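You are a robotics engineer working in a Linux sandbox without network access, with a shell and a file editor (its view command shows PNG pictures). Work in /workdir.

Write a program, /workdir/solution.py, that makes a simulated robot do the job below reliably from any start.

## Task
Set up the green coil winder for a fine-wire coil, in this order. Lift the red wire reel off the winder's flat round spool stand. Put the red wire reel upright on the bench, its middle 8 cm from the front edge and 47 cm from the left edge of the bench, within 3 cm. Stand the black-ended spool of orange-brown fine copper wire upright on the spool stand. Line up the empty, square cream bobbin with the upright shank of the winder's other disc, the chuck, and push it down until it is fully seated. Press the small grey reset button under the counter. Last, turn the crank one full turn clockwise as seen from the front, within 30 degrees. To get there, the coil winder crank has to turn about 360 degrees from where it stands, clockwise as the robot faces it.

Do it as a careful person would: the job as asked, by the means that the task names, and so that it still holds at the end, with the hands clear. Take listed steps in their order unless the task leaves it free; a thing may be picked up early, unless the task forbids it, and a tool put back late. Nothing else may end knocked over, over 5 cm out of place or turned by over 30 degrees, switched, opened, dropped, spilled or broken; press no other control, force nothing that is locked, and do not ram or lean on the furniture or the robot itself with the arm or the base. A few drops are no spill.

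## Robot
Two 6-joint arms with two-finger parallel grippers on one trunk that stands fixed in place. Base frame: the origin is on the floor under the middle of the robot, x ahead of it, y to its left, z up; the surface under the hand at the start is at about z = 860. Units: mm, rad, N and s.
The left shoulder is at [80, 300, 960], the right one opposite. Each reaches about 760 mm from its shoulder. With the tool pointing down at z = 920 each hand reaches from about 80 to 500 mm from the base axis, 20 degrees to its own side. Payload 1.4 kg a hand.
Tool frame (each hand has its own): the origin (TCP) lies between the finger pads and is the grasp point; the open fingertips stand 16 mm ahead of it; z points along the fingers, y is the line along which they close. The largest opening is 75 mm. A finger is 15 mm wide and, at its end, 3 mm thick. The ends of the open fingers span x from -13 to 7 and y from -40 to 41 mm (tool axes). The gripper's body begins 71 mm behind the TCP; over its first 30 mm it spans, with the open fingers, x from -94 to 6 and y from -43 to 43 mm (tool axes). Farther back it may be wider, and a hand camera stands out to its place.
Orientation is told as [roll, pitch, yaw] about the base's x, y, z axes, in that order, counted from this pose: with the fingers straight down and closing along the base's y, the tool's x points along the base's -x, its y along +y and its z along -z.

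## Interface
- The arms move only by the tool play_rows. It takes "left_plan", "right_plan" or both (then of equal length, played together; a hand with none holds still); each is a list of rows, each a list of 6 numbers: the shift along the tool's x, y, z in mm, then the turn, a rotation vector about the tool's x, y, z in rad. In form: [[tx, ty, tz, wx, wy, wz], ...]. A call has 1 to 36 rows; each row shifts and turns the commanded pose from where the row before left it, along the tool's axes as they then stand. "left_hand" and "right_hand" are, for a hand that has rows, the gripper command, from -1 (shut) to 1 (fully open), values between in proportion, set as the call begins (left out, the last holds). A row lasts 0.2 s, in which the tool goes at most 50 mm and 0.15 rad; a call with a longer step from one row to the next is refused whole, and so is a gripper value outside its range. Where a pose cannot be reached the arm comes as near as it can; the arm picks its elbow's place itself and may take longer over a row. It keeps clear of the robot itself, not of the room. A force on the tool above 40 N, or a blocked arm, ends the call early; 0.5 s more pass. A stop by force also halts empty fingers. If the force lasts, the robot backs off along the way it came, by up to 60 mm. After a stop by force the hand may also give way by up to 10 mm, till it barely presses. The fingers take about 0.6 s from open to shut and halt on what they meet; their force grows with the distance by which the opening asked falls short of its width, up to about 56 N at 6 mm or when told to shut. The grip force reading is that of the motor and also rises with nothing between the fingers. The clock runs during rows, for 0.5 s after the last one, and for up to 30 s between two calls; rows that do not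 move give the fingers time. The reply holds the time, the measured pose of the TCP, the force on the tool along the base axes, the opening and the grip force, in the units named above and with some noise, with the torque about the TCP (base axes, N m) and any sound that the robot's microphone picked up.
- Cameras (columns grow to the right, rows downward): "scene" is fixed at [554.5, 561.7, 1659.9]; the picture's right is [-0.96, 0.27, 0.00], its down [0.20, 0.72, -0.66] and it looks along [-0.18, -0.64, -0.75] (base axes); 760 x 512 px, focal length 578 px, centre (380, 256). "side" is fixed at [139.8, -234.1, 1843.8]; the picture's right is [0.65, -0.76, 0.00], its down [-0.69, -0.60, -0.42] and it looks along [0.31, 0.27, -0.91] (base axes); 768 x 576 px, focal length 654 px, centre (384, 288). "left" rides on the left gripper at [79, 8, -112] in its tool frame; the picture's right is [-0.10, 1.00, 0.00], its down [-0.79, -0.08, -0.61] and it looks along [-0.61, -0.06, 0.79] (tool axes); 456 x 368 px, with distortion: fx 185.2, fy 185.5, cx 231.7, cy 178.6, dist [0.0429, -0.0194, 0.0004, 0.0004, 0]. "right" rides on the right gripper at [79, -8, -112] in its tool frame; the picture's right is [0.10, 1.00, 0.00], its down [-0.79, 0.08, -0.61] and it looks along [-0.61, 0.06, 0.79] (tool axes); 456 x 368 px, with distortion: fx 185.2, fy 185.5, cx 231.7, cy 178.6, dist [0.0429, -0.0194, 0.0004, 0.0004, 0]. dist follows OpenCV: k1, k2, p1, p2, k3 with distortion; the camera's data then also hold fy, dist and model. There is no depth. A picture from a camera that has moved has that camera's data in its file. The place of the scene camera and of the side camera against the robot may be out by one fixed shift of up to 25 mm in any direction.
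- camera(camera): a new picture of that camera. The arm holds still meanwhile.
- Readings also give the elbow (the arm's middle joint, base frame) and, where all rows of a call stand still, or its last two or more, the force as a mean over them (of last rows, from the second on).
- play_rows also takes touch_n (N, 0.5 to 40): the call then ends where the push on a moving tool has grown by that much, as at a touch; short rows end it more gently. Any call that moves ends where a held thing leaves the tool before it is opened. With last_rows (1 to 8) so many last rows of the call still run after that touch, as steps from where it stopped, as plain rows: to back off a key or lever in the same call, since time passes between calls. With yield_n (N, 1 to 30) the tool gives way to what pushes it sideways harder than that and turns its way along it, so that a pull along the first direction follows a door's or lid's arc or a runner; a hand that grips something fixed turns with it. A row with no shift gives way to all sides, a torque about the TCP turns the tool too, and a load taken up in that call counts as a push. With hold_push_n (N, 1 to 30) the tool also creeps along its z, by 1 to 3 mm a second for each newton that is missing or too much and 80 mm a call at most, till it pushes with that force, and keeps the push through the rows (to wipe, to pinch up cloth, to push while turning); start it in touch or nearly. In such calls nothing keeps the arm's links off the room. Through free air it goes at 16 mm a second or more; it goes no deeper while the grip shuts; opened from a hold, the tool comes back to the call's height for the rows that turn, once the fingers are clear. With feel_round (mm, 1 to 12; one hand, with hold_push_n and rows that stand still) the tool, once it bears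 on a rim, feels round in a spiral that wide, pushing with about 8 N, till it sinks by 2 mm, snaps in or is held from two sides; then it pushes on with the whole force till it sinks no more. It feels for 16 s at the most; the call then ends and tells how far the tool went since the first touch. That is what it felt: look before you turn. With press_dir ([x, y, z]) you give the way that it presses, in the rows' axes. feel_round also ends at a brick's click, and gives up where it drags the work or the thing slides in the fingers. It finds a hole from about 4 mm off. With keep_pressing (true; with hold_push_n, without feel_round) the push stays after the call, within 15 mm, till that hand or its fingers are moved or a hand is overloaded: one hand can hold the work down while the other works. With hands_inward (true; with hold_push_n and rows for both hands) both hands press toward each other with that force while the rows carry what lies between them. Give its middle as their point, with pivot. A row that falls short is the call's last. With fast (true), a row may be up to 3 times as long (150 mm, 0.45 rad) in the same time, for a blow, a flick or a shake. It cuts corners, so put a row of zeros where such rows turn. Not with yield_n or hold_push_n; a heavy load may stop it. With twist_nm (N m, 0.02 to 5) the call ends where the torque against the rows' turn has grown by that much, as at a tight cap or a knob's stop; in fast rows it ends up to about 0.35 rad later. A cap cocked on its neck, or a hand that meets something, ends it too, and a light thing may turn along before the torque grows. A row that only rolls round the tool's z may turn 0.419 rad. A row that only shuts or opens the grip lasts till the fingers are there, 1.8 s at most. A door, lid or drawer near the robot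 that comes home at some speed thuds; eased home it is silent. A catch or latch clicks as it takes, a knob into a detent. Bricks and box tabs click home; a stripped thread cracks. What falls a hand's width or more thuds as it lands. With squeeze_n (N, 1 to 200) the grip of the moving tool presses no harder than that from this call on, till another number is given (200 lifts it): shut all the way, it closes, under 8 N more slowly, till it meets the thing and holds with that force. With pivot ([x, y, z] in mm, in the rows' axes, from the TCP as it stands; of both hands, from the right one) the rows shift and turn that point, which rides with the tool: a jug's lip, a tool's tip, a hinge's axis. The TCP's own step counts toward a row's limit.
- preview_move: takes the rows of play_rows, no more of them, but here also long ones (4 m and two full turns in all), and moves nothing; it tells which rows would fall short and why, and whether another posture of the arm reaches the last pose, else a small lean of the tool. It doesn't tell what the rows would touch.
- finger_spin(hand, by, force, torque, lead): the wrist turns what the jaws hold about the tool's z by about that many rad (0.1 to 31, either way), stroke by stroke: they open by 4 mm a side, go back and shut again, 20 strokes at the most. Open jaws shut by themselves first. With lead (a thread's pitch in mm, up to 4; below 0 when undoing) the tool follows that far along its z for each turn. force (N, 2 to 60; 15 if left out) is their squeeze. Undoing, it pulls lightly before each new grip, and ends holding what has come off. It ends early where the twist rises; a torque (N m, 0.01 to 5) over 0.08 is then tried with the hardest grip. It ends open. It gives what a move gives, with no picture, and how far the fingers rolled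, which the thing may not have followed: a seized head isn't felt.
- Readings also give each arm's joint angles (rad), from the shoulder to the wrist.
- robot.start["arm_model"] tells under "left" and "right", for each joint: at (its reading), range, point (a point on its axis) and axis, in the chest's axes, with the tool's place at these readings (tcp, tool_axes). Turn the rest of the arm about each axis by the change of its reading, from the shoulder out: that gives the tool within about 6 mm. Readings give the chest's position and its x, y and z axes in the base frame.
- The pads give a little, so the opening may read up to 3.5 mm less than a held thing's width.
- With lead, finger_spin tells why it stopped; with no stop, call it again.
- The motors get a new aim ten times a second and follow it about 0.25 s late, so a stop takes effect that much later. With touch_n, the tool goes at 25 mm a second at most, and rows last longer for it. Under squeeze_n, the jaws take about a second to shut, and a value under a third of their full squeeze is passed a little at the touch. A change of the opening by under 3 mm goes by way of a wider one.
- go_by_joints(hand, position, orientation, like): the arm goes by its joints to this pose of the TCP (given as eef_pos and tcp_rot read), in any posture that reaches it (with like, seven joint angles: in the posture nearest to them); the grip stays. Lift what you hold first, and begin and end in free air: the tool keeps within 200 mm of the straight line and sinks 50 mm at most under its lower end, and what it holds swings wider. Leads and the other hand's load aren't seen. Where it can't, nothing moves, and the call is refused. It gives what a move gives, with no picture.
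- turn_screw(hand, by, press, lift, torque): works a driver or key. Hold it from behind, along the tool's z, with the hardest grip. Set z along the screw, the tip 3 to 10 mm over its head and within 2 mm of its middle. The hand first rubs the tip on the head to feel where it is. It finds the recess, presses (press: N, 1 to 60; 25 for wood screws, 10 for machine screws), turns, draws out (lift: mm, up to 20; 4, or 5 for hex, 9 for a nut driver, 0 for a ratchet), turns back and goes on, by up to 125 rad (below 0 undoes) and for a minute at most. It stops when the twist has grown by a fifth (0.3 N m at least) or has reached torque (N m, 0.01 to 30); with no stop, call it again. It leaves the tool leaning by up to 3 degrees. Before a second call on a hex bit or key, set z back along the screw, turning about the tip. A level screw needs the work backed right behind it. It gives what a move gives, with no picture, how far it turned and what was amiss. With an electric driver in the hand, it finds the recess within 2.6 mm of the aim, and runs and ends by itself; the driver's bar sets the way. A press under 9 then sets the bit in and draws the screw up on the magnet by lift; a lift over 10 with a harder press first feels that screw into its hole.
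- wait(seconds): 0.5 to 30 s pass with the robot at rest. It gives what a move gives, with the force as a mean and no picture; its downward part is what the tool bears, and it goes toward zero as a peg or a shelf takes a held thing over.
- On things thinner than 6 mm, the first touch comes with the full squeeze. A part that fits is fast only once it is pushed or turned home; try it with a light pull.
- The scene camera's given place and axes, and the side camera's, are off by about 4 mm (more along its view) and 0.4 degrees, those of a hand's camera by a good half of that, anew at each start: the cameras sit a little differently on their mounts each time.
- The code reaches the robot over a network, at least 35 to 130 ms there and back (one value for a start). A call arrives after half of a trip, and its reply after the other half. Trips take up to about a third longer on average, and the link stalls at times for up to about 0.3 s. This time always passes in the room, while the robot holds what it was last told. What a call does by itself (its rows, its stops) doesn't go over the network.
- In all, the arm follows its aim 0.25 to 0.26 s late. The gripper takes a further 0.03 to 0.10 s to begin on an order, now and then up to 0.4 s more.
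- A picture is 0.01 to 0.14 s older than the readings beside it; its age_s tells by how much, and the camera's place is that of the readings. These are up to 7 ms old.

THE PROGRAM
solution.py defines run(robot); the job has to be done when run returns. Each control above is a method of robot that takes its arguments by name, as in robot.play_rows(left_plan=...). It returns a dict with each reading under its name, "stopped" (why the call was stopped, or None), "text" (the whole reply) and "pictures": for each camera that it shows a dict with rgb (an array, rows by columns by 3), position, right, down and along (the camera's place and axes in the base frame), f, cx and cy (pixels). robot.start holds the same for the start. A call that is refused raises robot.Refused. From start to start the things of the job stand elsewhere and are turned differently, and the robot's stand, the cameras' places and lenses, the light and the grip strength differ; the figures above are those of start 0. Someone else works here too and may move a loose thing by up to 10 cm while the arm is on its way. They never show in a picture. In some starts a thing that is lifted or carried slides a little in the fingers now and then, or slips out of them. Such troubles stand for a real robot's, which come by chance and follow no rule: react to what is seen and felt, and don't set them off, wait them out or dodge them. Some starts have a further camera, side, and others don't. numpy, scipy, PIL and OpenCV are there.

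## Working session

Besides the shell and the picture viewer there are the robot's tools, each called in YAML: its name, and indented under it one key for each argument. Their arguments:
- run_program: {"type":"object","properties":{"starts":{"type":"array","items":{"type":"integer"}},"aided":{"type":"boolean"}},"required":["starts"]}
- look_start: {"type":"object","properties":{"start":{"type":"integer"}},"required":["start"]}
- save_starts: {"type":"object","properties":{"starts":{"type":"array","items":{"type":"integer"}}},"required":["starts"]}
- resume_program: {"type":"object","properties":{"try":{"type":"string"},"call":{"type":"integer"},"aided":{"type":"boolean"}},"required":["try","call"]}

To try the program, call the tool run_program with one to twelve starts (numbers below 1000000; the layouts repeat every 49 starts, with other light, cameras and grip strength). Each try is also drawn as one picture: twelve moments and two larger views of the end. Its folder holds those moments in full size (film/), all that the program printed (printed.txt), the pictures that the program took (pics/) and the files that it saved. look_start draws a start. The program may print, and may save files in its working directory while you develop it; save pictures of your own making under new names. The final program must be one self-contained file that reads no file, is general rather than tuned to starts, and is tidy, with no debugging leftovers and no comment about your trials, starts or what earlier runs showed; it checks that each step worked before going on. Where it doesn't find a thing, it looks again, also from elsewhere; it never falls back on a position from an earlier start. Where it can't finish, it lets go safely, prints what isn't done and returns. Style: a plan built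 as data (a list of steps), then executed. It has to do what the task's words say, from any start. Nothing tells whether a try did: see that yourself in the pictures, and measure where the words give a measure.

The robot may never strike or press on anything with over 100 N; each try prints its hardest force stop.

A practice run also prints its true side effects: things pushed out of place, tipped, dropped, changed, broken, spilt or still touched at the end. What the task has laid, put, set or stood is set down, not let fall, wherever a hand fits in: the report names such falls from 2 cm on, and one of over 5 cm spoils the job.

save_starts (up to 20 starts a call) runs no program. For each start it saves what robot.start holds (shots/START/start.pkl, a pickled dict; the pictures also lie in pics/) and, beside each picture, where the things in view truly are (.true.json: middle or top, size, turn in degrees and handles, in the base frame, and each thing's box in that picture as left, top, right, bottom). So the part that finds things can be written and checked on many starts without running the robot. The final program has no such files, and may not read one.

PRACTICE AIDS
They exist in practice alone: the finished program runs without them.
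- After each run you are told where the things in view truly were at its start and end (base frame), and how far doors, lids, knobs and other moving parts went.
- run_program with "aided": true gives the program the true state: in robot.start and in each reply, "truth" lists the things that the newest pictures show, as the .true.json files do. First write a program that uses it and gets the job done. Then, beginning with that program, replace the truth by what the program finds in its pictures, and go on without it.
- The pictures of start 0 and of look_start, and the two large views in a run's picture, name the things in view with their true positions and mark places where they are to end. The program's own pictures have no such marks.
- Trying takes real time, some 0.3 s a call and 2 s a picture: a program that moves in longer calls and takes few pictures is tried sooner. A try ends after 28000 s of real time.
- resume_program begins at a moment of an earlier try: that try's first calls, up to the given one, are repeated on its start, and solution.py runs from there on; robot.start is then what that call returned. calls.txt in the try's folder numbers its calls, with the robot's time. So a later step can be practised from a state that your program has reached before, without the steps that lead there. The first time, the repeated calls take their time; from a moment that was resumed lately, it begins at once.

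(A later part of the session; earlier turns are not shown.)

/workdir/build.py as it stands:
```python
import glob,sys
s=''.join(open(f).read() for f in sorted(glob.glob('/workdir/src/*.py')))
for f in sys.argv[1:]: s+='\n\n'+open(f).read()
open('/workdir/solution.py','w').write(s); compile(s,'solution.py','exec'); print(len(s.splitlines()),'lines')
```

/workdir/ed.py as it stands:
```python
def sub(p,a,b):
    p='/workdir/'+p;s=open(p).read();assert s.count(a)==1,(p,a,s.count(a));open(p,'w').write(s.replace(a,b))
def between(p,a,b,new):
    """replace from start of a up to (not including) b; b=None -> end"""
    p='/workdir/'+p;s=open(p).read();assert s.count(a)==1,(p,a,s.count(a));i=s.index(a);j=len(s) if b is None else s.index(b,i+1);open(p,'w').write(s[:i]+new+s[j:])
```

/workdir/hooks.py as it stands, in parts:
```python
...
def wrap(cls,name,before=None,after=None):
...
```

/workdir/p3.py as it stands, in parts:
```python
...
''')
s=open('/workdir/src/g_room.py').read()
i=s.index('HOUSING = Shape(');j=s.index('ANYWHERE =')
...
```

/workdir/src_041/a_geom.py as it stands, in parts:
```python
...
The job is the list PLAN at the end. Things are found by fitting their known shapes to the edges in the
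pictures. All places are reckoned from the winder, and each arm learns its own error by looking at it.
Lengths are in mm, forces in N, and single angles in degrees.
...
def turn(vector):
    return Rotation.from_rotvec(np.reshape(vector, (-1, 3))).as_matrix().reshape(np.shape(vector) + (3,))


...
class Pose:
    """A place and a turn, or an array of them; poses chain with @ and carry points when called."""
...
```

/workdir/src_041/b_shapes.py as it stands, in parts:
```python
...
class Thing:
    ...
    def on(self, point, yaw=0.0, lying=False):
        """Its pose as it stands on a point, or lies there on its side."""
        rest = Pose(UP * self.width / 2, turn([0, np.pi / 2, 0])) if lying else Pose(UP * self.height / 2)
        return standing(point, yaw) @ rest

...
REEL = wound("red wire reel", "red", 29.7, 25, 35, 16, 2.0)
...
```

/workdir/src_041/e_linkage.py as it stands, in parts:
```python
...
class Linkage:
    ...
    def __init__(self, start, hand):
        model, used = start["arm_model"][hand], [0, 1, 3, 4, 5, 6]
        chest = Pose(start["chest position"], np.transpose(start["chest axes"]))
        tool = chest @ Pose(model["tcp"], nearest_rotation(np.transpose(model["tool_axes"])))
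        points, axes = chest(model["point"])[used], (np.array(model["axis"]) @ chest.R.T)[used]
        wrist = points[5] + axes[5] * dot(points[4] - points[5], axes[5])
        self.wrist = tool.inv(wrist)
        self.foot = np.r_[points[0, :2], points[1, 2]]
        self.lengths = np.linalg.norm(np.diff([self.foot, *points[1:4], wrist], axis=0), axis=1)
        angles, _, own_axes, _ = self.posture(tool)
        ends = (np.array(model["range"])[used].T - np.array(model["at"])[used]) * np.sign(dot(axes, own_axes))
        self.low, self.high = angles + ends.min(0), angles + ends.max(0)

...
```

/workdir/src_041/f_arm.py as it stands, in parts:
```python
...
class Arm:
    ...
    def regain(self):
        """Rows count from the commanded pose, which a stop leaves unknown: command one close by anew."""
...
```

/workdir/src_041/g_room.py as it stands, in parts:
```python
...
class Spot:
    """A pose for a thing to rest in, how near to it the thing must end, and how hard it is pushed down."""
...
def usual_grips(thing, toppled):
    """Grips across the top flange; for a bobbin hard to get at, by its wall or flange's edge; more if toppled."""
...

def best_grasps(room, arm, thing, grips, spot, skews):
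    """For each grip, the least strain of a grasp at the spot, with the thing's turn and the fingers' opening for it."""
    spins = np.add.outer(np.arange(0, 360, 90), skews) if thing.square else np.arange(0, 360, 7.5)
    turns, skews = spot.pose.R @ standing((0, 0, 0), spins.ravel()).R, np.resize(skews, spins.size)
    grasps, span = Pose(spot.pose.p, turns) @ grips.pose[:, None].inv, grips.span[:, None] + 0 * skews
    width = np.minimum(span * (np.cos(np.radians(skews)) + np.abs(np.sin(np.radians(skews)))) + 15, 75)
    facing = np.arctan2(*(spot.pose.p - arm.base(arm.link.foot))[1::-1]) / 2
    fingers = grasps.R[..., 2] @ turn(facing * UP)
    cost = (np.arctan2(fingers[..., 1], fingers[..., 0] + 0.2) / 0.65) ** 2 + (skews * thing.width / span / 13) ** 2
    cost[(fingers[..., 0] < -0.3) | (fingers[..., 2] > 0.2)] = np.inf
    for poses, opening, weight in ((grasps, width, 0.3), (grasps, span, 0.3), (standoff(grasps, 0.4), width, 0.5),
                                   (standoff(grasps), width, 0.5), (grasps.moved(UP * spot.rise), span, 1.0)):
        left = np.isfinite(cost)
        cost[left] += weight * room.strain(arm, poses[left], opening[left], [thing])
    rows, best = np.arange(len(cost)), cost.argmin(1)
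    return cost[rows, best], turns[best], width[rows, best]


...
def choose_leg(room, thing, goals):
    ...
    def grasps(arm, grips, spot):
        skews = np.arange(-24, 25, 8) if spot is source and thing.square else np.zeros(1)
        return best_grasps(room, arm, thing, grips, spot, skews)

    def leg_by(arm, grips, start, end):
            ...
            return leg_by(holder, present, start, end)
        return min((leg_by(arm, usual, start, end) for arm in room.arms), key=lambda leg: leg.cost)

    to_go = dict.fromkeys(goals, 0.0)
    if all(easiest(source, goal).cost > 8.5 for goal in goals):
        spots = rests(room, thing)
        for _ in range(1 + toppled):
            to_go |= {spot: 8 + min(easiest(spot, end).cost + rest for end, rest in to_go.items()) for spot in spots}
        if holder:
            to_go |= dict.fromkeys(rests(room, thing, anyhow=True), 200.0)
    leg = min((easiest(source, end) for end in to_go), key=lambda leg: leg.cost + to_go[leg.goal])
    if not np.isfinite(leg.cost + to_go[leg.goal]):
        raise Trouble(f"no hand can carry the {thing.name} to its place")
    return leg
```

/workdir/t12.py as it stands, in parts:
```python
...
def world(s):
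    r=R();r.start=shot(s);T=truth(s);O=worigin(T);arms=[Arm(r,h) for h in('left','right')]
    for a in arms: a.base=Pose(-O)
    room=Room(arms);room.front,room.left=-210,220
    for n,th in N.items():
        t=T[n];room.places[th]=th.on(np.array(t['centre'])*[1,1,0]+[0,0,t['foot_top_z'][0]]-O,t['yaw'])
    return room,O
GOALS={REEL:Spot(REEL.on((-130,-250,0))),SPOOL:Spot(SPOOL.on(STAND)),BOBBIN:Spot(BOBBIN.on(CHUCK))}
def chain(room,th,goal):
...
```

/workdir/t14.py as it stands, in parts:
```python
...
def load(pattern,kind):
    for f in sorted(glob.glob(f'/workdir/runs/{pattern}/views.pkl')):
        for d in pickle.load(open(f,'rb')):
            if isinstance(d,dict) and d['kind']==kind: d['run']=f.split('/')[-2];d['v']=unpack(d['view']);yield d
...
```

```bash
cd /workdir && python - <<'E'
from ed import *
p='src/g_room.py'
sub(p,'def best_grasps(room, arm, thing, grips, spot, skews):','def best_grasps(room, arm, thing, grips, spot, skews, pinched=0):')
sub(p,'np.abs(np.sin(np.radians(skews)))) + 15, 75)','np.abs(np.sin(np.radians(skews)))) + 15, 75) - pinched')
sub(p,'    return cost[rows, best], turns[best], width[rows, best]','    return cost[rows, best] + pinched, turns[best], width[rows, best]')
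E
cat > t76.py <<'E'
from t12 import *
room,O=world(29);th=REEL
ys=np.arange(-160,-186,-3)
for x in (-111,-115,-119,-123,-127,-131):
    row=[]
    for pin in(0,8):
      for y in ys:
        P=th.on((x,y,0))
        g=usual_grips(th,True)
        c=min((best_grasps(room,a,th,g,Spot(P),np.zeros(1),pin)[0]+.4*g.dislike).min() for a in room.arms)
        row.append(f'{c:4.0f}')
      row.append('|')
    print(f'{x:4d}',*row,flush=True)
print(ys)
for y in(-175,-172,-169):
    room.places[th]=th.on((-119,y,0))@Pose(R=turn([np.pi,0,0]));t=time.time();print(chain(room,th,GOALS[th]),time.time()-t)
E
python t76.py; sed -n 22,25p t12.py | cut -c1-200
```

```text
-111  inf  inf  inf  inf  inf    4    0    0    0 |  inf  inf  inf  inf   10    8    8    8    8 |
-115  inf  inf  inf  inf  inf    2    0    0    0 |  inf  inf  inf  inf   10    8    8    8    8 |
-119  inf  inf  inf  inf  inf    1    0    0    0 |  inf  inf  inf  inf    9    8    8    8    8 |
-123  inf  inf  inf  inf  inf    1    0    0    0 |  inf  inf   12   10    9    8    8    8    8 |
-127  inf  inf  inf    2    1    1    0    0    0 |  inf   12   11    9    9    8    8    8    8 |
-131  inf    2    2    2    1    1    0    0    0 |   12   10   10    9    9    8    8    8    8 |
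[-160 -163 -166 -169 -172 -175 -178 -181 -184]
 r59z-10c7:38/60@-180L r59z1c2:120/-20 9.919208288192749
 FAIL 9.2332444190979
 FAIL 9.383136749267578
        if l.goal is goal: break
        line+=f'@{l.goal.pose.p[1]:.0f}'+'L'*(not is_upright(l.goal.pose))
    else: line+=' LOOP'
    room.places[th]=goal.pose
```

```bash
cd /workdir && python - <<'E'
from ed import *
p='src/g_room.py'
sub(p,'spot, skews, pinched=0):','spot, skews, narrower=0):')
sub(p,'+ 15, 75) - pinched','+ 15, 75) - narrower')
sub(p,'cost[rows, best] + pinched,','cost[rows, best] + narrower,')
sub(p,'''        skews = np.arange(-24, 25, 8) if spot is source and thing.square else np.zeros(1)
        return best_grasps(room, arm, thing, grips, spot, skews)
''','''        """The fingers open less wide for a thing that is cornered."""
        skews = np.arange(-24, 25, 8) if spot is source and thing.square else np.zeros(1)
        found = best_grasps(room, arm, thing, grips, spot, skews)
        cornered = spot is source and np.isinf(found[0]).all()
        return best_grasps(room, arm, thing, grips, spot, skews, narrower=9) if cornered else found
''')
sub(p,'''        if holder:
            to_go |=''','''        if holder or toppled:
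            to_go |=''')
E
cat > t76.py <<'E'
from t12 import *
room,O=world(29);th=REEL
for x,y in((-119,-175),(-119,-173),(-116,-171),(-119,-169),(-122,-166),(-119,-68)):
    room.places[th]=th.on((x,y,0))@Pose(R=turn([np.pi,0,0]));t=time.time();print(x,y,chain(room,th,GOALS[th]),round(time.time()-t))
E
python t76.py; python build.py hooks.py
```

```text
-119 -175  r59z-10c7:38/60@-180L r59z1c2:120/-20 11
-119 -173  r59z-9c14:15/75@-180L r59z1c2:120/-20 11
-116 -171  l59z-9c15:0/45@60L l59z1c5:60/-20 12
-119 -169  FAIL 11
-122 -166  FAIL 11
-119 -68  l59z-9c15:-30/75@60L l59z1c2:-120/-22 11
1831 lines
```

run_program:
  starts: [274]
  aided: true

```text
start 274: the program ran to its end; ended at 405 s after 232 calls; force stops 0; side effects: none; picture: runs/043_start274/film.png
truly, at the start (base frame, mm): insulated wire reel middle [622.0, -51.0, 1001.0], turned 29.0 degrees; fine copper wire spool middle [473.0, 231.0, 885.0], turned 164.0 degrees; winder spool stand top [610.0, -55.0, 984.0], turned -90.0 degrees; coil bobbin middle [677.0, 212.0, 882.0], turned -7.0 degrees; winder chuck top [590.0, 80.0, 987.0], turned -90.0 degrees; coil winder reset button middle [507.0, 85.0, 898.0], slid to -0.0 (shut 0.0, open 3.0); coil winder crank middle [475.0, -40.0, 899.0], turned to -0.0 degrees (shut 0.0, open 360.0); new field coil middle [537.0, -370.0, 876.0], turned -90.0 degrees; winding bench left drawer middle [584.0, -200.0, 743.0], slid to 0.0 (shut 0.0, open 386.0); varnish brush middle [637.0, -480.0, 867.0], turned -170.0 degrees; varnish tin middle [697.0, -370.0, 890.0], turned -90.0 degrees; coil winder spindle middle [590.0, 80.0, 986.0], turned to 0.0 degrees (shut 0.0, open 360.0)
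truly, at the end (base frame, mm): insulated wire reel middle [464.0, -165.0, 877.0], turned 67.0 degrees; fine copper wire spool middle [610.0, -57.0, 1009.0], turned 140.0 degrees; winder spool stand top [610.0, -55.0, 984.0], turned -90.0 degrees; coil bobbin middle [591.0, 80.0, 1009.0], turned 3.0 degrees; winder chuck top [590.0, 80.0, 987.0], turned -85.0 degrees; coil winder reset button middle [507.0, 85.0, 898.0], slid to -0.0 (shut 0.0, open 3.0); coil winder crank middle [475.0, -40.0, 899.0], turned to 360.6 degrees (shut 0.0, open 360.0); new field coil middle [537.0, -370.0, 876.0], turned -90.0 degrees; coil winder spindle middle [590.0, 80.0, 986.0], turned to 2884.6 degrees (shut 0.0, open 360.0); varnish brush middle [637.0, -480.0, 867.0], turned -170.0 degrees
truly, parts that move: coil winder reset button slides from 0 (shut) to 3 (open) mm: -0 at the start, -0 to 3 on the way, -0 at the end; coil winder crank turns from 0 (shut) to 360 (open) degrees: -0 at the start, -0 to 360.6 on the way, 360.6 at the end; winding bench left drawer slides from 0 (shut) to 386 (open) mm: 0 at the start, 0 to 0 on the way, 0 at the end; coil winder spindle turns from 0 (shut) to 360 (open) degrees: 0 at the start, -0.1 to 2884.6 on the way, 2884.6 at the end
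Trouble: the right arm was stopped: stopped in row 9 (right hand): the held thing left the tool; the commanded pose is now the measured one.
The winder is set up.
```

```bash
cd /workdir && grep -E "^(LEG|seek red|TROUBLE|STEP)" runs/043_start274/log.txt | sed -E 's/ +/ /g' | cut -c1-210 | head -30
```

```text
STEP find the coil winder
STEP find the edges of the bench and the things
seek red wire reel [ 31.9 -130.1 140.5] yaw 0.0 lean 0.1 TRUE mid [ 32. -131. 141.] yaw 29.0 tilt 0
STEP put the red wire reel on the bench
LEG red wire reel right cost 2.0 hand [-0. -0. 5.5 -0. 67.5 0. ] grasp [ 31.9 -130.1 146. -0. 67.4 0.1] leave [-129.4 -249.4 23. 7.5 67.5 0. ] to [-129.4 -249.4 17.5] yaw 0.0 lean 0.0
LEG red wire reel right cost 0.6 hand [-0.5 -0.2 5.1 -0. 67.4 -0.1] grasp [ 34.1 -130.6 181.5 15. 66.5 -0. ] leave [-129.9 -249.7 22.6 7.5 67.4 -0.1] to [-129.4 -249.4 17.5] yaw 0.0 lean 0.0
TROUBLE the right arm was stopped: stopped in row 9 (right hand): the held thing left the tool; the commanded pose is now the measured one
TROUBLE the red wire reel is not between the fingers
seek red wire reel [ -26.8 -133.4 143.3] yaw 0.0 lean 22.6 TRUE mid [ -26. -137. 147.] yaw 38.0 tilt 22
LEG red wire reel left cost 1.9 hand [ 0. -0. 5.5 -0. 50. 0. ] grasp [ -28.5 -132.1 148.4 -51.4 71.9 5.6] leave [-129.4 -249.4 23. -22.5 50. 0. ] to [-129.4 -249.4 17.5] yaw 0.0 lean 0.0
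LEG red wire reel left cost 0.5 hand [-2. 0.9 3.7 -0. 50.9 -0.2] grasp [ -29.3 -136.4 175.2 -16.2 69.3 -7.3] leave [-130.9 -247.8 21.2 -22.5 50.9 -0.2] to [-129.4 -249.4 17.5] yaw 0.0 lean 0.0
STEP stand the fine wire spool on the spool stand
LEG fine wire spool right cost 1.2 hand [ 0. -0. 5. -0. 65. 0.] grasp [-114.3 152.3 30. 30. 65.3 -0.1] leave [ 20. -135. 154. 15. 65. 0.] to [ 20. -135. 149.] yaw 0.0 lean 0.0
LEG fine wire spool right cost 0.8 hand [-1.2 -0.5 1.4 0. 65.3 -0.3] grasp [-115.1 152.8 65.5 37.8 64.7 -0.5] leave [ 18.8 -135.6 150.4 7.5 65.3 -0.3] to [ 20. -135. 149.] yaw 0.0 lean 0.0
STEP seat the bobbin on the chuck
LEG bobbin left cost 0.7 hand [ 0. -0. 6.5 -0. 55. 0. ] grasp [ 88.5 134.8 28.6 -6.5 55.3 0.2] leave [ 0. -0. 156. -0.4 55. 0. ] to [ 0. 0. 149.5] yaw -0.4 lean 0.0
LEG bobbin left cost 0.5 hand [ 0.9 0.1 5.7 0. 55.9 -0.3] grasp [ 85.8 134.4 54.2 -6.1 55.1 0.2] leave [ 0.9 0.1 155.2 -0.4 55.9 -0.3] to [ 0. 0. 149.5] yaw -0.4 lean 0.0
LEG bobbin left cost 0.6 hand [ 1. 0.1 18.1 0.1 33.9 -1.3] grasp [ 7.5 4.8 204.6 0.5 58.3 -0.4] leave [-153.5 -30.2 40.6 -19.9 33.9 -1.3] to [-154.4 -30. 22.5] yaw -20.0 lean 0.0
LEG bobbin left cost 0.6 hand [ 0. -0. 6.5 -0. 55. 0. ] grasp [-152. -30.6 31.4 -19.3 54.7 -0.2] leave [ 0. -0. 156. -0.4 55. 0. ] to [ 0. 0. 149.5] yaw -0.4 lean 0.0
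LEG bobbin left cost 0.5 hand [ 0.8 0.2 7.5 -0. 54.5 0.7] grasp [-149.5 -32.1 59.8 -19.8 54.2 0.3] leave [ 0.8 0.2 157. -0.4 54.5 0.7] to [ 0. 0. 149.5] yaw -0.4 lean 0.0
LEG bobbin left cost 0.6 hand [-0.1 0.4 18.4 0.3 35.5 2.8] grasp [ 3.3 0.1 202.5 -7.9 55.7 3.7] leave [-154.4 0.5 40.9 -19.7 35.5 2.8] to [-154.4 0. 22.5] yaw -20.0 lean 0.0
LEG bobbin left cost 0.6 hand [ 0. -0. 6.5 -0. 55. 0. ] grasp [-151.5 -0.4 31.5 -20. 54.6 -0.1] leave [ 0. -0. 156. -0.4 55. 0. ] to [ 0. 0. 149.5] yaw -0.4 lean 0.0
LEG bobbin left cost 0.5 hand [ 1.2 0.1 6.8 -0.3 54.2 0.2] grasp [-146.5 -0.2 62.4 -19.8 54.9 0.6] leave [ 1.2 0.1 156.3 -0.7 54.2 0.2] to [ 0. 0. 149.5] yaw -0.4 lean 0.0
STEP press the reset button
STEP turn the crank one full turn clockwise
STEP take the hands clear and see that all still holds
seek red wire reel [-127.1 -247.9 17.1] yaw -22.2 lean 0.2 TRUE mid [-126. -245. 17.] yaw 67.0 tilt 0
```

save_starts:
  starts: [274]

```text
shots/274: start.pkl, pics/000_scene.true.json, pics/000_right.true.json, pics/000_left.true.json, pics/000_side.true.json
```

```bash
cd /workdir && python - <<'E'
import pickle,json,numpy as np
s=pickle.load(open('shots/274/start.pkl','rb'))
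keep={k:s[k] for k in('arm_model','chest position','chest axes')}
open('resume.py','w').write('KEEP='+json.dumps(keep,default=lambda a:np.asarray(a).tolist())+'''
_run2=run
wrap(Cell,'__init__',after=lambda r,c,*a:[arm.regain() for arm in c.arms])
def run(robot):
    now=robot.wait(seconds=0.5)
    pics={n:robot.camera(camera=n)['pictures'][n] for n in '''+repr(list(s['pictures']))+'''}
    robot.start={**KEEP,**now,'pictures':pics,'truth':[dict(name='winder chuck',top=[590,80,987])]}
    _run2(robot)
''')
E
mkdir -p shots_extra && mv shots/274 shots_extra/; python build.py hooks.py resume.py; sed -n 28,33p runs/042_start274/calls.txt
```

```text
1841 lines
28 45.6 s play_rows
29 46.6 s play_rows
30 49.8 s play_rows
31 53.8 s play_rows
32 53.8 s camera
33 66.2 s camera
```

resume_program:
  try: "042_start274"
  call: 31
  aided: true

```text
start 274: the program crashed; ended at 54 s after 0 calls; force stops 0; side effects: spool tipped; spool was dropped, not set down; insulated wire reel was let fall 14 cm into its place; picture: runs/045_start274/film.png
truly, at the start (base frame, mm): insulated wire reel middle [622.0, -51.0, 1001.0], turned 29.0 degrees; fine copper wire spool middle [473.0, 231.0, 885.0], turned 164.0 degrees; winder spool stand top [610.0, -55.0, 984.0], turned -90.0 degrees; coil bobbin middle [677.0, 212.0, 882.0], turned -7.0 degrees; winder chuck top [590.0, 80.0, 987.0], turned -90.0 degrees; coil winder reset button middle [507.0, 85.0, 898.0], slid to -0.0 (shut 0.0, open 3.0); coil winder crank middle [475.0, -40.0, 899.0], turned to -0.0 degrees (shut 0.0, open 360.0); new field coil middle [537.0, -370.0, 876.0], turned -90.0 degrees; winding bench left drawer middle [584.0, -200.0, 743.0], slid to 0.0 (shut 0.0, open 386.0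); varnish brush middle [637.0, -480.0, 867.0], turned -170.0 degrees; varnish tin middle [697.0, -370.0, 890.0], turned -90.0 degrees; coil winder spindle middle [590.0, 80.0, 986.0], turned to 0.0 degrees (shut 0.0, open 360.0)
truly, at the end (base frame, mm): insulated wire reel middle [471.0, -95.0, 877.0], turned 79.0 degrees; fine copper wire spool middle [473.0, 231.0, 885.0], turned 164.0 degrees; winder spool stand top [610.0, -55.0, 984.0], turned -90.0 degrees; coil bobbin middle [677.0, 212.0, 882.0], turned -7.0 degrees; winder chuck top [590.0, 80.0, 987.0], turned -90.0 degrees; coil winder reset button middle [507.0, 85.0, 898.0], slid to -0.0 (shut 0.0, open 3.0); coil winder crank middle [475.0, -40.0, 899.0], turned to -0.0 degrees (shut 0.0, open 360.0); new field coil middle [537.0, -370.0, 876.0], turned -90.0 degrees; coil winder spindle middle [590.0, 80.0, 986.0], turned to 0.0 degrees (shut 0.0, open 360.0); varnish brush middle [637.0, -480.0, 867.0], turned -170.0 degrees
truly, parts that move: coil winder reset button slides from 0 (shut) to 3 (open) mm: -0 at the start, -0 to -0 on the way, -0 at the end; coil winder crank turns from 0 (shut) to 360 (open) degrees: -0 at the start, -0 to -0 on the way, -0 at the end; winding bench left drawer slides from 0 (shut) to 386 (open) mm: 0 at the start, 0 to 0 on the way, 0 at the end; coil winder spindle turns from 0 (shut) to 360 (open) degrees: 0 at the start, 0 to 0 on the way, 0 at the end
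th("solution.py")["run"](Robot())
          ~~~~~~~~~~~~~~^^^^^^^^^^^^^^^
  File "<frozen runpy>", line 294, in run_path
  File "<frozen runpy>", line 98, in _run_module_code
  File "<frozen runpy>", line 88, in _run_code
  File "solution.py", line 1834, in <module>
    KEEP={"arm_model": {"left": {"at": [-0.00401, 0.46548, 0.0, 1.62473, 1.04545, 1.56504, -0.00332], "range": [[-2.58309, 3.01942], [-1.53589, 2.05949], [0.0, 0.0], [0.03491, 3.05433], [-1.53589, 1.53589], [0.03491, 3.10669], [-2.05949, 2.05949]], "point": [[60.0, 300.0, -40.9], [80.0, 300.1, 0.0], [80.0, 300.1, 0.0], [198.5, 300.5, 235.9], [441.0, 301.5, 166.4], [480.9, 301.7, 92.6], [441.6, 301.3, 57.1]], "axis": [[0.0, 0.0, -1.0], [-0.0041, 1.0, 0.0], [0.0, 0.0, 0.0], [-0.0041, 1.0, 0.0], [-0.0041, 1.0, 0.0], [1.0, 0.0041, 0.0058], [-0.0058, 0.0057, 1.0]], "slides": [false, false, false, false, false, false, false], "tcp": [398.4, 300.6, -74.2], "tool_axes": [[-1.0, -0.0007, -0.0058], [-0.0006, 1.0, -0.0057], [0.0058, -0.0057, -1.0]]}, "right": {"at": [-0.00506, 0.46583, 0.0, 1.62909, 1.04772, 1.57638, -0.00419], "range": [[-2.58309, 3.01942], [-1.53589, 2.05949], [0.0, 0.0], [0.03491, 3.05433], [-1.53589, 1.53589], [0.03491, 3.10669], [-2.05949, 2.05949]], "point": [[60.0, -300.0, -40.9], [80.0, -300.1, 0.0], [80.0, -300.1, 0.0], [198.6, -300.7, 235.9], [440.7, -301.9, 165.2], [480.1, -302.1, 91.2], [440.6, -302.1, 55.9]], "axis": [[0.0, 0.0, 1.0], [0.0051, 1.0, 0.0], [0.0, 0.0, 0.0], [0.0051, 1.0, 0.0], [0.0051, 1.0, 0.0], [-1.0, 0.0051, 0.0011], [-0.0011, -0.0056, -1.0]], "slides": [false, false, false, false, false, false, false], "tcp": [396.4, -302.8, -75.0], "tool_axes": [[-1.0, 0.001, 0.0011], [0.0009, 1.0, -0.0056], [-0.0011, -0.0056, -1.0]]}}, "chest position": [0.0, 0.0, 960.0], "chest axes": [[1.0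, 0.0, 0.0], [0.0, 1.0, 0.0], [0.0, 0.0, 1.0]]}
                                                                                                                                                                                                                                                                                                                                                                                                                                                                                                                                                                                                  ^^^^^
NameError: name 'false' is not defined. Did you mean: 'False'?
```

```bash
cd /workdir && grep -E "^(LEG red|seek red|TROUBLE|STEP)" runs/044_start274/log.txt | sed -E 's/ +/ /g' | cut -c1-210 | head -20
```

```text
grep: runs/044_start274/log.txt: No such file or directory
```

```bash
cd /workdir && sed -i 's/false/False/g' resume.py && python build.py hooks.py resume.py
```

```text
1841 lines
```

resume_program:
  try: "042_start274"
  call: 31
  aided: true

```text
start 274: the program ran to its end; ended at 77 s after 31 calls; force stops 0; side effects: spool tipped; spool was dropped, not set down; insulated wire reel was let fall 14 cm into its place; picture: runs/046_start274/film.png
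truly, at the start (base frame, mm): insulated wire reel middle [622.0, -51.0, 1001.0], turned 29.0 degrees; fine copper wire spool middle [473.0, 231.0, 885.0], turned 164.0 degrees; winder spool stand top [610.0, -55.0, 984.0], turned -90.0 degrees; coil bobbin middle [677.0, 212.0, 882.0], turned -7.0 degrees; winder chuck top [590.0, 80.0, 987.0], turned -90.0 degrees; coil winder reset button middle [507.0, 85.0, 898.0], slid to -0.0 (shut 0.0, open 3.0); coil winder crank middle [475.0, -40.0, 899.0], turned to -0.0 degrees (shut 0.0, open 360.0); new field coil middle [537.0, -370.0, 876.0], turned -90.0 degrees; winding bench left drawer middle [584.0, -200.0, 743.0], slid to 0.0 (shut 0.0, open 386.0); varnish brush middle [637.0, -480.0, 867.0], turned -170.0 degrees; varnish tin middle [697.0, -370.0, 890.0], turned -90.0 degrees; coil winder spindle middle [590.0, 80.0, 986.0], turned to 0.0 degrees (shut 0.0, open 360.0)
truly, at the end (base frame, mm): insulated wire reel middle [471.0, -95.0, 877.0], turned 79.0 degrees; fine copper wire spool middle [473.0, 231.0, 885.0], turned 164.0 degrees; winder spool stand top [610.0, -55.0, 984.0], turned -90.0 degrees; coil bobbin middle [677.0, 212.0, 882.0], turned -7.0 degrees; winder chuck top [590.0, 80.0, 987.0], turned -90.0 degrees; coil winder reset button middle [507.0, 85.0, 898.0], slid to -0.0 (shut 0.0, open 3.0); coil winder crank middle [475.0, -40.0, 899.0], turned to -0.0 degrees (shut 0.0, open 360.0); new field coil middle [537.0, -370.0, 876.0], turned -90.0 degrees; coil winder spindle middle [590.0, 80.0, 986.0], turned to 0.0 degrees (shut 0.0, open 360.0); varnish brush middle [637.0, -480.0, 867.0], turned -170.0 degrees
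truly, parts that move: coil winder reset button slides from 0 (shut) to 3 (open) mm: -0 at the start, -0 to -0 on the way, -0 at the end; coil winder crank turns from 0 (shut) to 360 (open) degrees: -0 at the start, -0 to -0 on the way, -0 at the end; winding bench left drawer slides from 0 (shut) to 386 (open) mm: 0 at the start, 0 to 0 on the way, 0 at the end; coil winder spindle turns from 0 (shut) to 360 (open) degrees: 0 at the start, 0 to 0 on the way, 0 at the end
Trouble: the right arm does not reach that far.
Trouble: the right arm does not reach that far.
Trouble: the right arm does not reach that far.
Not done: find the coil winder; find the edges of the bench and the things; put the red wire reel on the bench; stand the fine wire spool on the spool stand; seat the bobbin on the chuck; press the reset button; turn the crank one full turn clockwise; take the hands clear and see that all still holds.
```

```bash
cd /workdir && d=$(ls -d runs/*_start274 | tail -1); echo $d; grep -E "^(LEG red|seek red|TROUBLE|STEP)" $d/log.txt | sed -E 's/ +/ /g' | cut -c1-210 | head -20; cp final_041.py solution.py
```

```text
runs/046_start274
STEP find the coil winder
TROUBLE the right arm does not reach that far
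TROUBLE the right arm does not reach that far
TROUBLE the right arm does not reach that far
STEP let go and take the hands clear
```

```bash
cd /workdir && ls && cmp solution.py final_041.py && echo same && diff -r src src_041; cat resume.py; cat hooks.py; cat build.py
```

```text
anyhow.py
bench.py
bench.sh
build.py
ctx.sh
dev.py
drop.py
drop2.py
e1.py
e10.py
e11.py
e12.py
e13.py
e2.py
e3.py
e30.py
e31.py
e32.py
e33.py
e4.py
e40.py
e5.py
e6.py
e7.py
e9.py
ed.py
edge.py
edges.pkl
ends.py
exph.py
final_033.py
final_038.py
final_041.py
fits.pkl
hooks.py
kin.py
lg.sh
mkbench.py
mksurvey.py
mods.py
mont.py
moved.pkl
mv0.pkl
mv1.pkl
noside.py
o0.txt
o1.txt
p1.py
p10.py
p2.py
p3.py
p4.py
p5.py
p6.py
p7.py
p8.py
p9.py
pics
pm.py
resume.py
runs
shots
shots_extra
solution.py
src
src_023
src_025
src_029
src_033
src_036
src_037
src_038
src_041
start0
survey
t1.py
t10.py
t11.py
t12.py
t12m.py
t13.py
t14.py
t15.py
t16.py
t17.py
t18.py
t19.py
t2.py
t20.py
t21.py
t22.py
t23.py
t24.py
t25.py
t26.py
t27.py
t28.py
t29.py
t3.py
t30.py
t31.py
t32.py
t33.py
t34.py
t35.py
t36.py
t37.py
t38.py
t39.py
t4.py
t40.py
t41.py
t42.py
t43.py
t44.py
t45.py
t46.py
t47.py
t48.py
t49.py
t5.py
t50.py
t51.py
t52.py
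t53.py
t54.py
t55.py
t56.py
t57.py
t6.py
t60.py
t61.py
t62.py
t63.py
t64.py
t65.py
t66.py
t67.py
t68.py
t69.py
t7.py
t70.py
t71.py
t72.py
t73.py
t74.py
t75.py
t76.py
t8.py
t9.py
t9.sh
tab.py
v
vis.py
wfit.pkl
wp.pkl
same
diff -r src/g_room.py src_041/g_room.py
238c238
< def best_grasps(room, arm, thing, grips, spot, skews, narrower=0):
---
> def best_grasps(room, arm, thing, grips, spot, skews):
243c243
<     width = np.minimum(span * (np.cos(np.radians(skews)) + np.abs(np.sin(np.radians(skews)))) + 15, 75) - narrower
---
>     width = np.minimum(span * (np.cos(np.radians(skews)) + np.abs(np.sin(np.radians(skews)))) + 15, 75)
253c253
<     return cost[rows, best] + narrower, turns[best], width[rows, best]
---
>     return cost[rows, best], turns[best], width[rows, best]
277d276
<         """The fingers open less wide for a thing that is cornered."""
279,281c278
<         found = best_grasps(room, arm, thing, grips, spot, skews)
<         cornered = spot is source and np.isinf(found[0]).all()
<         return best_grasps(room, arm, thing, grips, spot, skews, narrower=9) if cornered else found
---
>         return best_grasps(room, arm, thing, grips, spot, skews)
299c296
<         if holder or toppled:
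---
>         if holder:
KEEP={"arm_model": {"left": {"at": [-0.00401, 0.46548, 0.0, 1.62473, 1.04545, 1.56504, -0.00332], "range": [[-2.58309, 3.01942], [-1.53589, 2.05949], [0.0, 0.0], [0.03491, 3.05433], [-1.53589, 1.53589], [0.03491, 3.10669], [-2.05949, 2.05949]], "point": [[60.0, 300.0, -40.9], [80.0, 300.1, 0.0], [80.0, 300.1, 0.0], [198.5, 300.5, 235.9], [441.0, 301.5, 166.4], [480.9, 301.7, 92.6], [441.6, 301.3, 57.1]], "axis": [[0.0, 0.0, -1.0], [-0.0041, 1.0, 0.0], [0.0, 0.0, 0.0], [-0.0041, 1.0, 0.0], [-0.0041, 1.0, 0.0], [1.0, 0.0041, 0.0058], [-0.0058, 0.0057, 1.0]], "slides": [False, False, False, False, False, False, False], "tcp": [398.4, 300.6, -74.2], "tool_axes": [[-1.0, -0.0007, -0.0058], [-0.0006, 1.0, -0.0057], [0.0058, -0.0057, -1.0]]}, "right": {"at": [-0.00506, 0.46583, 0.0, 1.62909, 1.04772, 1.57638, -0.00419], "range": [[-2.58309, 3.01942], [-1.53589, 2.05949], [0.0, 0.0], [0.03491, 3.05433], [-1.53589, 1.53589], [0.03491, 3.10669], [-2.05949, 2.05949]], "point": [[60.0, -300.0, -40.9], [80.0, -300.1, 0.0], [80.0, -300.1, 0.0], [198.6, -300.7, 235.9], [440.7, -301.9, 165.2], [480.1, -302.1, 91.2], [440.6, -302.1, 55.9]], "axis": [[0.0, 0.0, 1.0], [0.0051, 1.0, 0.0], [0.0, 0.0, 0.0], [0.0051, 1.0, 0.0], [0.0051, 1.0, 0.0], [-1.0, 0.0051, 0.0011], [-0.0011, -0.0056, -1.0]], "slides": [False, False, False, False, False, False, False], "tcp": [396.4, -302.8, -75.0], "tool_axes": [[-1.0, 0.001, 0.0011], [0.0009, 1.0, -0.0056], [-0.0011, -0.0056, -1.0]]}}, "chest position": [0.0, 0.0, 960.0], "chest axes": [[1.0, 0.0, 0.0], [0.0, 1.0, 0.0], [0.0, 0.0, 1.0]]}
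_run2=run
wrap(Cell,'__init__',after=lambda r,c,*a:[arm.regain() for arm in c.arms])
def run(robot):
    now=robot.wait(seconds=0.5)
    pics={n:robot.camera(camera=n)['pictures'][n] for n in ['scene', 'right', 'left', 'side']}
    robot.start={**KEEP,**now,'pictures':pics,'truth':[dict(name='winder chuck',top=[590,80,987])]}
    _run2(robot)
import pickle,time,warnings
warnings.simplefilter('ignore')
np.set_printoptions(precision=1,suppress=True,linewidth=200)
LOGF=open('log.txt','w')
def log(*a): print(*a,file=LOGF,flush=True)
class Spy:
    def __init__(s,r): s.r=r;s.start=r.start;s.Refused=r.Refused;s.last=r.start;s.pics=0;s.truth=None;s.cmd={h:Pose(r.start[h+'_eef_pos'],Rotation.from_euler('xyz',r.start[h+'_tcp_rot']).as_matrix()@DOWN) for h in('left','right')}
    def __getattr__(s,n):
        def f(**k):
            x=getattr(s.r,n)(**k)
            for h in s.cmd:
                for row in k.get(h+'_plan',[]): s.cmd[h]=s.cmd[h]@Pose(row[:3],turn(row[3:]))
            if n!='camera':
                s.last=x
                for key in x:
                    if 'sound' in key or 'reach' in key or 'heard' in key: log('NOTE',key,x[key])
            else: s.pics+=1;s.truth=x.get('truth')
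            return x
        return f
NAMES={REEL:'insulated wire reel',SPOOL:'fine copper wire spool',BOBBIN:'coil bobbin'}
G={}
def aim_of(P):
    h,b,t=Rotation.from_matrix(P.R@DOWN).as_euler('ZXY',degrees=True);return np.r_[P.p,h,-t,b]
def lean(P): return np.degrees(np.arccos(np.clip(P.R[2,2],-1,1)))
def fmt(P): return np.array2string(aim_of(P),precision=1)
def tfmt(P): return f'{P.p} yaw {P.yaw:.1f} lean {lean(P):.1f}'
def wrap(cls,name,before=None,after=None):
    f=getattr(cls,name) if cls else globals()[name]
    def g(*a,**k):
        if before: before(*a,**k)
        r=f(*a,**k)
        if after: after(r,*a,**k)
        return r
    if cls: setattr(cls,name,g)
    else: globals()[name]=g
def state(a):
    l=G['robot'].last;h=a.hand
    return f"t{l['time_s']} F{np.array(l[h+'_ft_force'])} w{a.width} g{l[h+'_grip_force']}"
def _fol(r,a,path,*x,**k):
    g=path[-1].gap(a.pose);log(f"  {a.hand[0]} go {len(path.p)} to {fmt(path[-1])} miss {g[:3]} {np.degrees(g[3:])} {state(a)}", G['robot'].last.get('sound','') )
wrap(Arm,'follow',after=_fol)
wrap(Arm,'open_to',after=lambda r,a,w,**k:log(f'  {a.hand[0]} open_to {w:.0f} {state(a)}'))
def _lb(a,*x): G['before']=a.pose;G['n']=G.get('n',0)
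def _la(v,a,*x):
    g=G['before'].gap(a.pose);log(f"  {a.hand[0]} look#{G['robot'].pics} aligned {v.aligned} fix {g[:3]} {np.degrees(g[3:])} doubt {a.doubt(a.pose):.1f}")
wrap(Arm,'look',_lb,_la)
def true_of(thing):
    for t in G['robot'].truth or []:
        if t['name']==NAMES[thing]: return f"TRUE mid {np.array(t['centre'])-G['O']} yaw {t['yaw']} tilt {t.get('tilt')}"
    return ''
wrap(None,'locate',after=lambda r,*a,**k:G.__setitem__('fit',r))
wrap(None,'likeness',after=lambda r,*a,**k:G.__setitem__('like',r))
VIEWS=[]
def tru(name):
    for t in G['robot'].truth or []:
        if t['name']==name: return t
def pack(v): return (v.rgb.astype(np.uint8),v.free>0,v.pose.p,v.pose.R,v.focal,v.centre,v.lens)
def keep(kind,v,**k): VIEWS.append(dict(kind=kind,view=pack(v),pic=G['robot'].pics,O=G.get('O'),truth=G['robot'].truth,places=[(t.name,p.p,p.R) for t,p in G['cell'].room.places.items()],**k))
wrap(Cell,'__init__',after=lambda r,c,*a:G.__setitem__('cell',c))
wrap(Cell,'track',before=lambda c,v,th,pl,sl,*x:(G.__setitem__('like',0),keep('track',v,name=th.name,p=pl.p,R=pl.R,slack=sl,held=bool(c.room.holder(th)))))
wrap(Cell,'track',after=lambda r,c,v,th,pl,*a:log(f"    track {th.name} sup {G['fit'].support:.2f} n {G['fit'].count} like {G['like']:.2f}",r and f"{tfmt(r)} moved {r.p-pl.p}",true_of(th)))
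wrap(Cell,'seek',after=lambda r,c,*a,**k:[log('seek',th.name,tfmt(p),true_of(th)) for th,p in r.items()])
wrap(None,'recognise',after=lambda r,v,th,*a:r[0]>.2 and log(f"    search#{G['robot'].pics} {th.name} {r[0]:.2f} {tfmt(r[1])}"))
wrap(None,'bench_edge',after=lambda r,vs,ax,*a:(log('EDGE',r,len(vs)),ax and r and [keep('survey',v) for v in vs]))
wrap(None,'turned_to',before=lambda v,sh,pl,an,*a:keep('crank' if sh is CRANK else 'chuck',v[-1],angles=an),after=lambda r,v,sh,*a:log('    crank' if sh is CRANK else '    CHUCK',r and round(r,1),'TRUE',(tru('coil winder crank') or {}).get('now')))
wrap(None,'choose_leg',after=lambda l,room,th,goal:log(f'LEG {th.name} {l.arm.hand} cost {l.cost:.1f} hand {fmt(l.grip.pose.inv)} grasp {fmt(l.grasp(room.things()[th]))} leave {fmt(Pose(l.goal.pose.p,l.leave)@l.grip.pose.inv)} to {tfmt(l.goal.pose)}'))
wrap(None,'carry_out',before=lambda c,s:log('STEP',s.what))
wrap(Trouble,'__init__',before=lambda t,m:log('TROUBLE',m))
def begin(robot):
    robot=G['robot']=Spy(robot)
    for t in robot.start.get('truth',[]):
        if t['name']=='winder chuck': G['O']=np.array(t['top'])-[0,0,127]
    return robot
_run=run
def run(robot):
    t0=time.process_time()
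    try: _run(begin(robot))
    finally: pickle.dump(VIEWS,open('views.pkl','wb'));log('CPU',time.process_time()-t0)
wrap(None,'choose_stroke',after=lambda r,*a:log(f'STROKE {r[0][0]:.0f}-{r[0][-1]:.0f} bank {r[1][0]:.0f}'))
wrap(Arm,'regain',after=lambda r,a:log('REGAIN',a.reading.gap(a.command)[:3]))
def _dump(room,th,goal):
    pickle.dump(dict(arms=[(a.calibration.mean,a.calibration.covariance,a.calibration.angles,a.base.p,a.base.R,a.fingers.p,a.reading.p,a.reading.R) for a in room.arms],places=[(t.name,p.p,p.R) for t,p in room.places.items()],start={k:v for k,v in G['robot'].start.items() if k!='truth'}),open(f'leg_{th.name[:4]}.pkl','wb'))
wrap(None,'choose_leg',before=lambda room,th,goal:th in room.places and _dump(room,th,goal))
import glob,sys
s=''.join(open(f).read() for f in sorted(glob.glob('/workdir/src/*.py')))
for f in sys.argv[1:]: s+='\n\n'+open(f).read()
open('/workdir/solution.py','w').write(s); compile(s,'solution.py','exec'); print(len(s.splitlines()),'lines')
```

```bash
cd /workdir && cat src/i_plan.py
```

```text
# ---------------------------------------------------------------- the plan

@dataclass
class Step:
    """A part of the job. Its action checks its own work, and may be begun anew after any trouble."""

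    what: str
    action: Callable
    arguments: tuple = ()
    tries: int = 10


PLAN = [
    Step("find the coil winder", Cell.take_bearings, tries=3),
    Step("find the edges of the bench and the things", Cell.survey, tries=3),
    Step("put the red wire reel on the bench", Cell.put_on_bench, (REEL, 80, 470)),
    Step("stand the fine wire spool on the spool stand", Cell.put_on_stand, (SPOOL,)),
    Step("seat the bobbin on the chuck", Cell.seat_on_chuck, (BOBBIN,)),
    Step("press the reset button", Cell.press_reset, tries=4),
    Step("turn the crank one full turn clockwise", Cell.turn_crank, (360,)),
    Step("take the hands clear and see that all still holds", Cell.finish, tries=3),
]
GIVE_UP = Step("let go and take the hands clear", Cell.go_home, tries=3)


def carry_out(cell, step):
    for _ in range(step.tries):
        try:
            step.action(cell, *step.arguments)
            return True
        except Trouble as trouble:
            print(f"Trouble: {trouble}.")
            cell.recover()
    return False


def run(robot):
    cell = Cell(robot)
    for index, step in enumerate(PLAN):
        if not carry_out(cell, step):
            carry_out(cell, GIVE_UP)
            print("Not done: " + "; ".join(left.what for left in PLAN[index:]) + ".")
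            return
    print("The winder is set up.")
```

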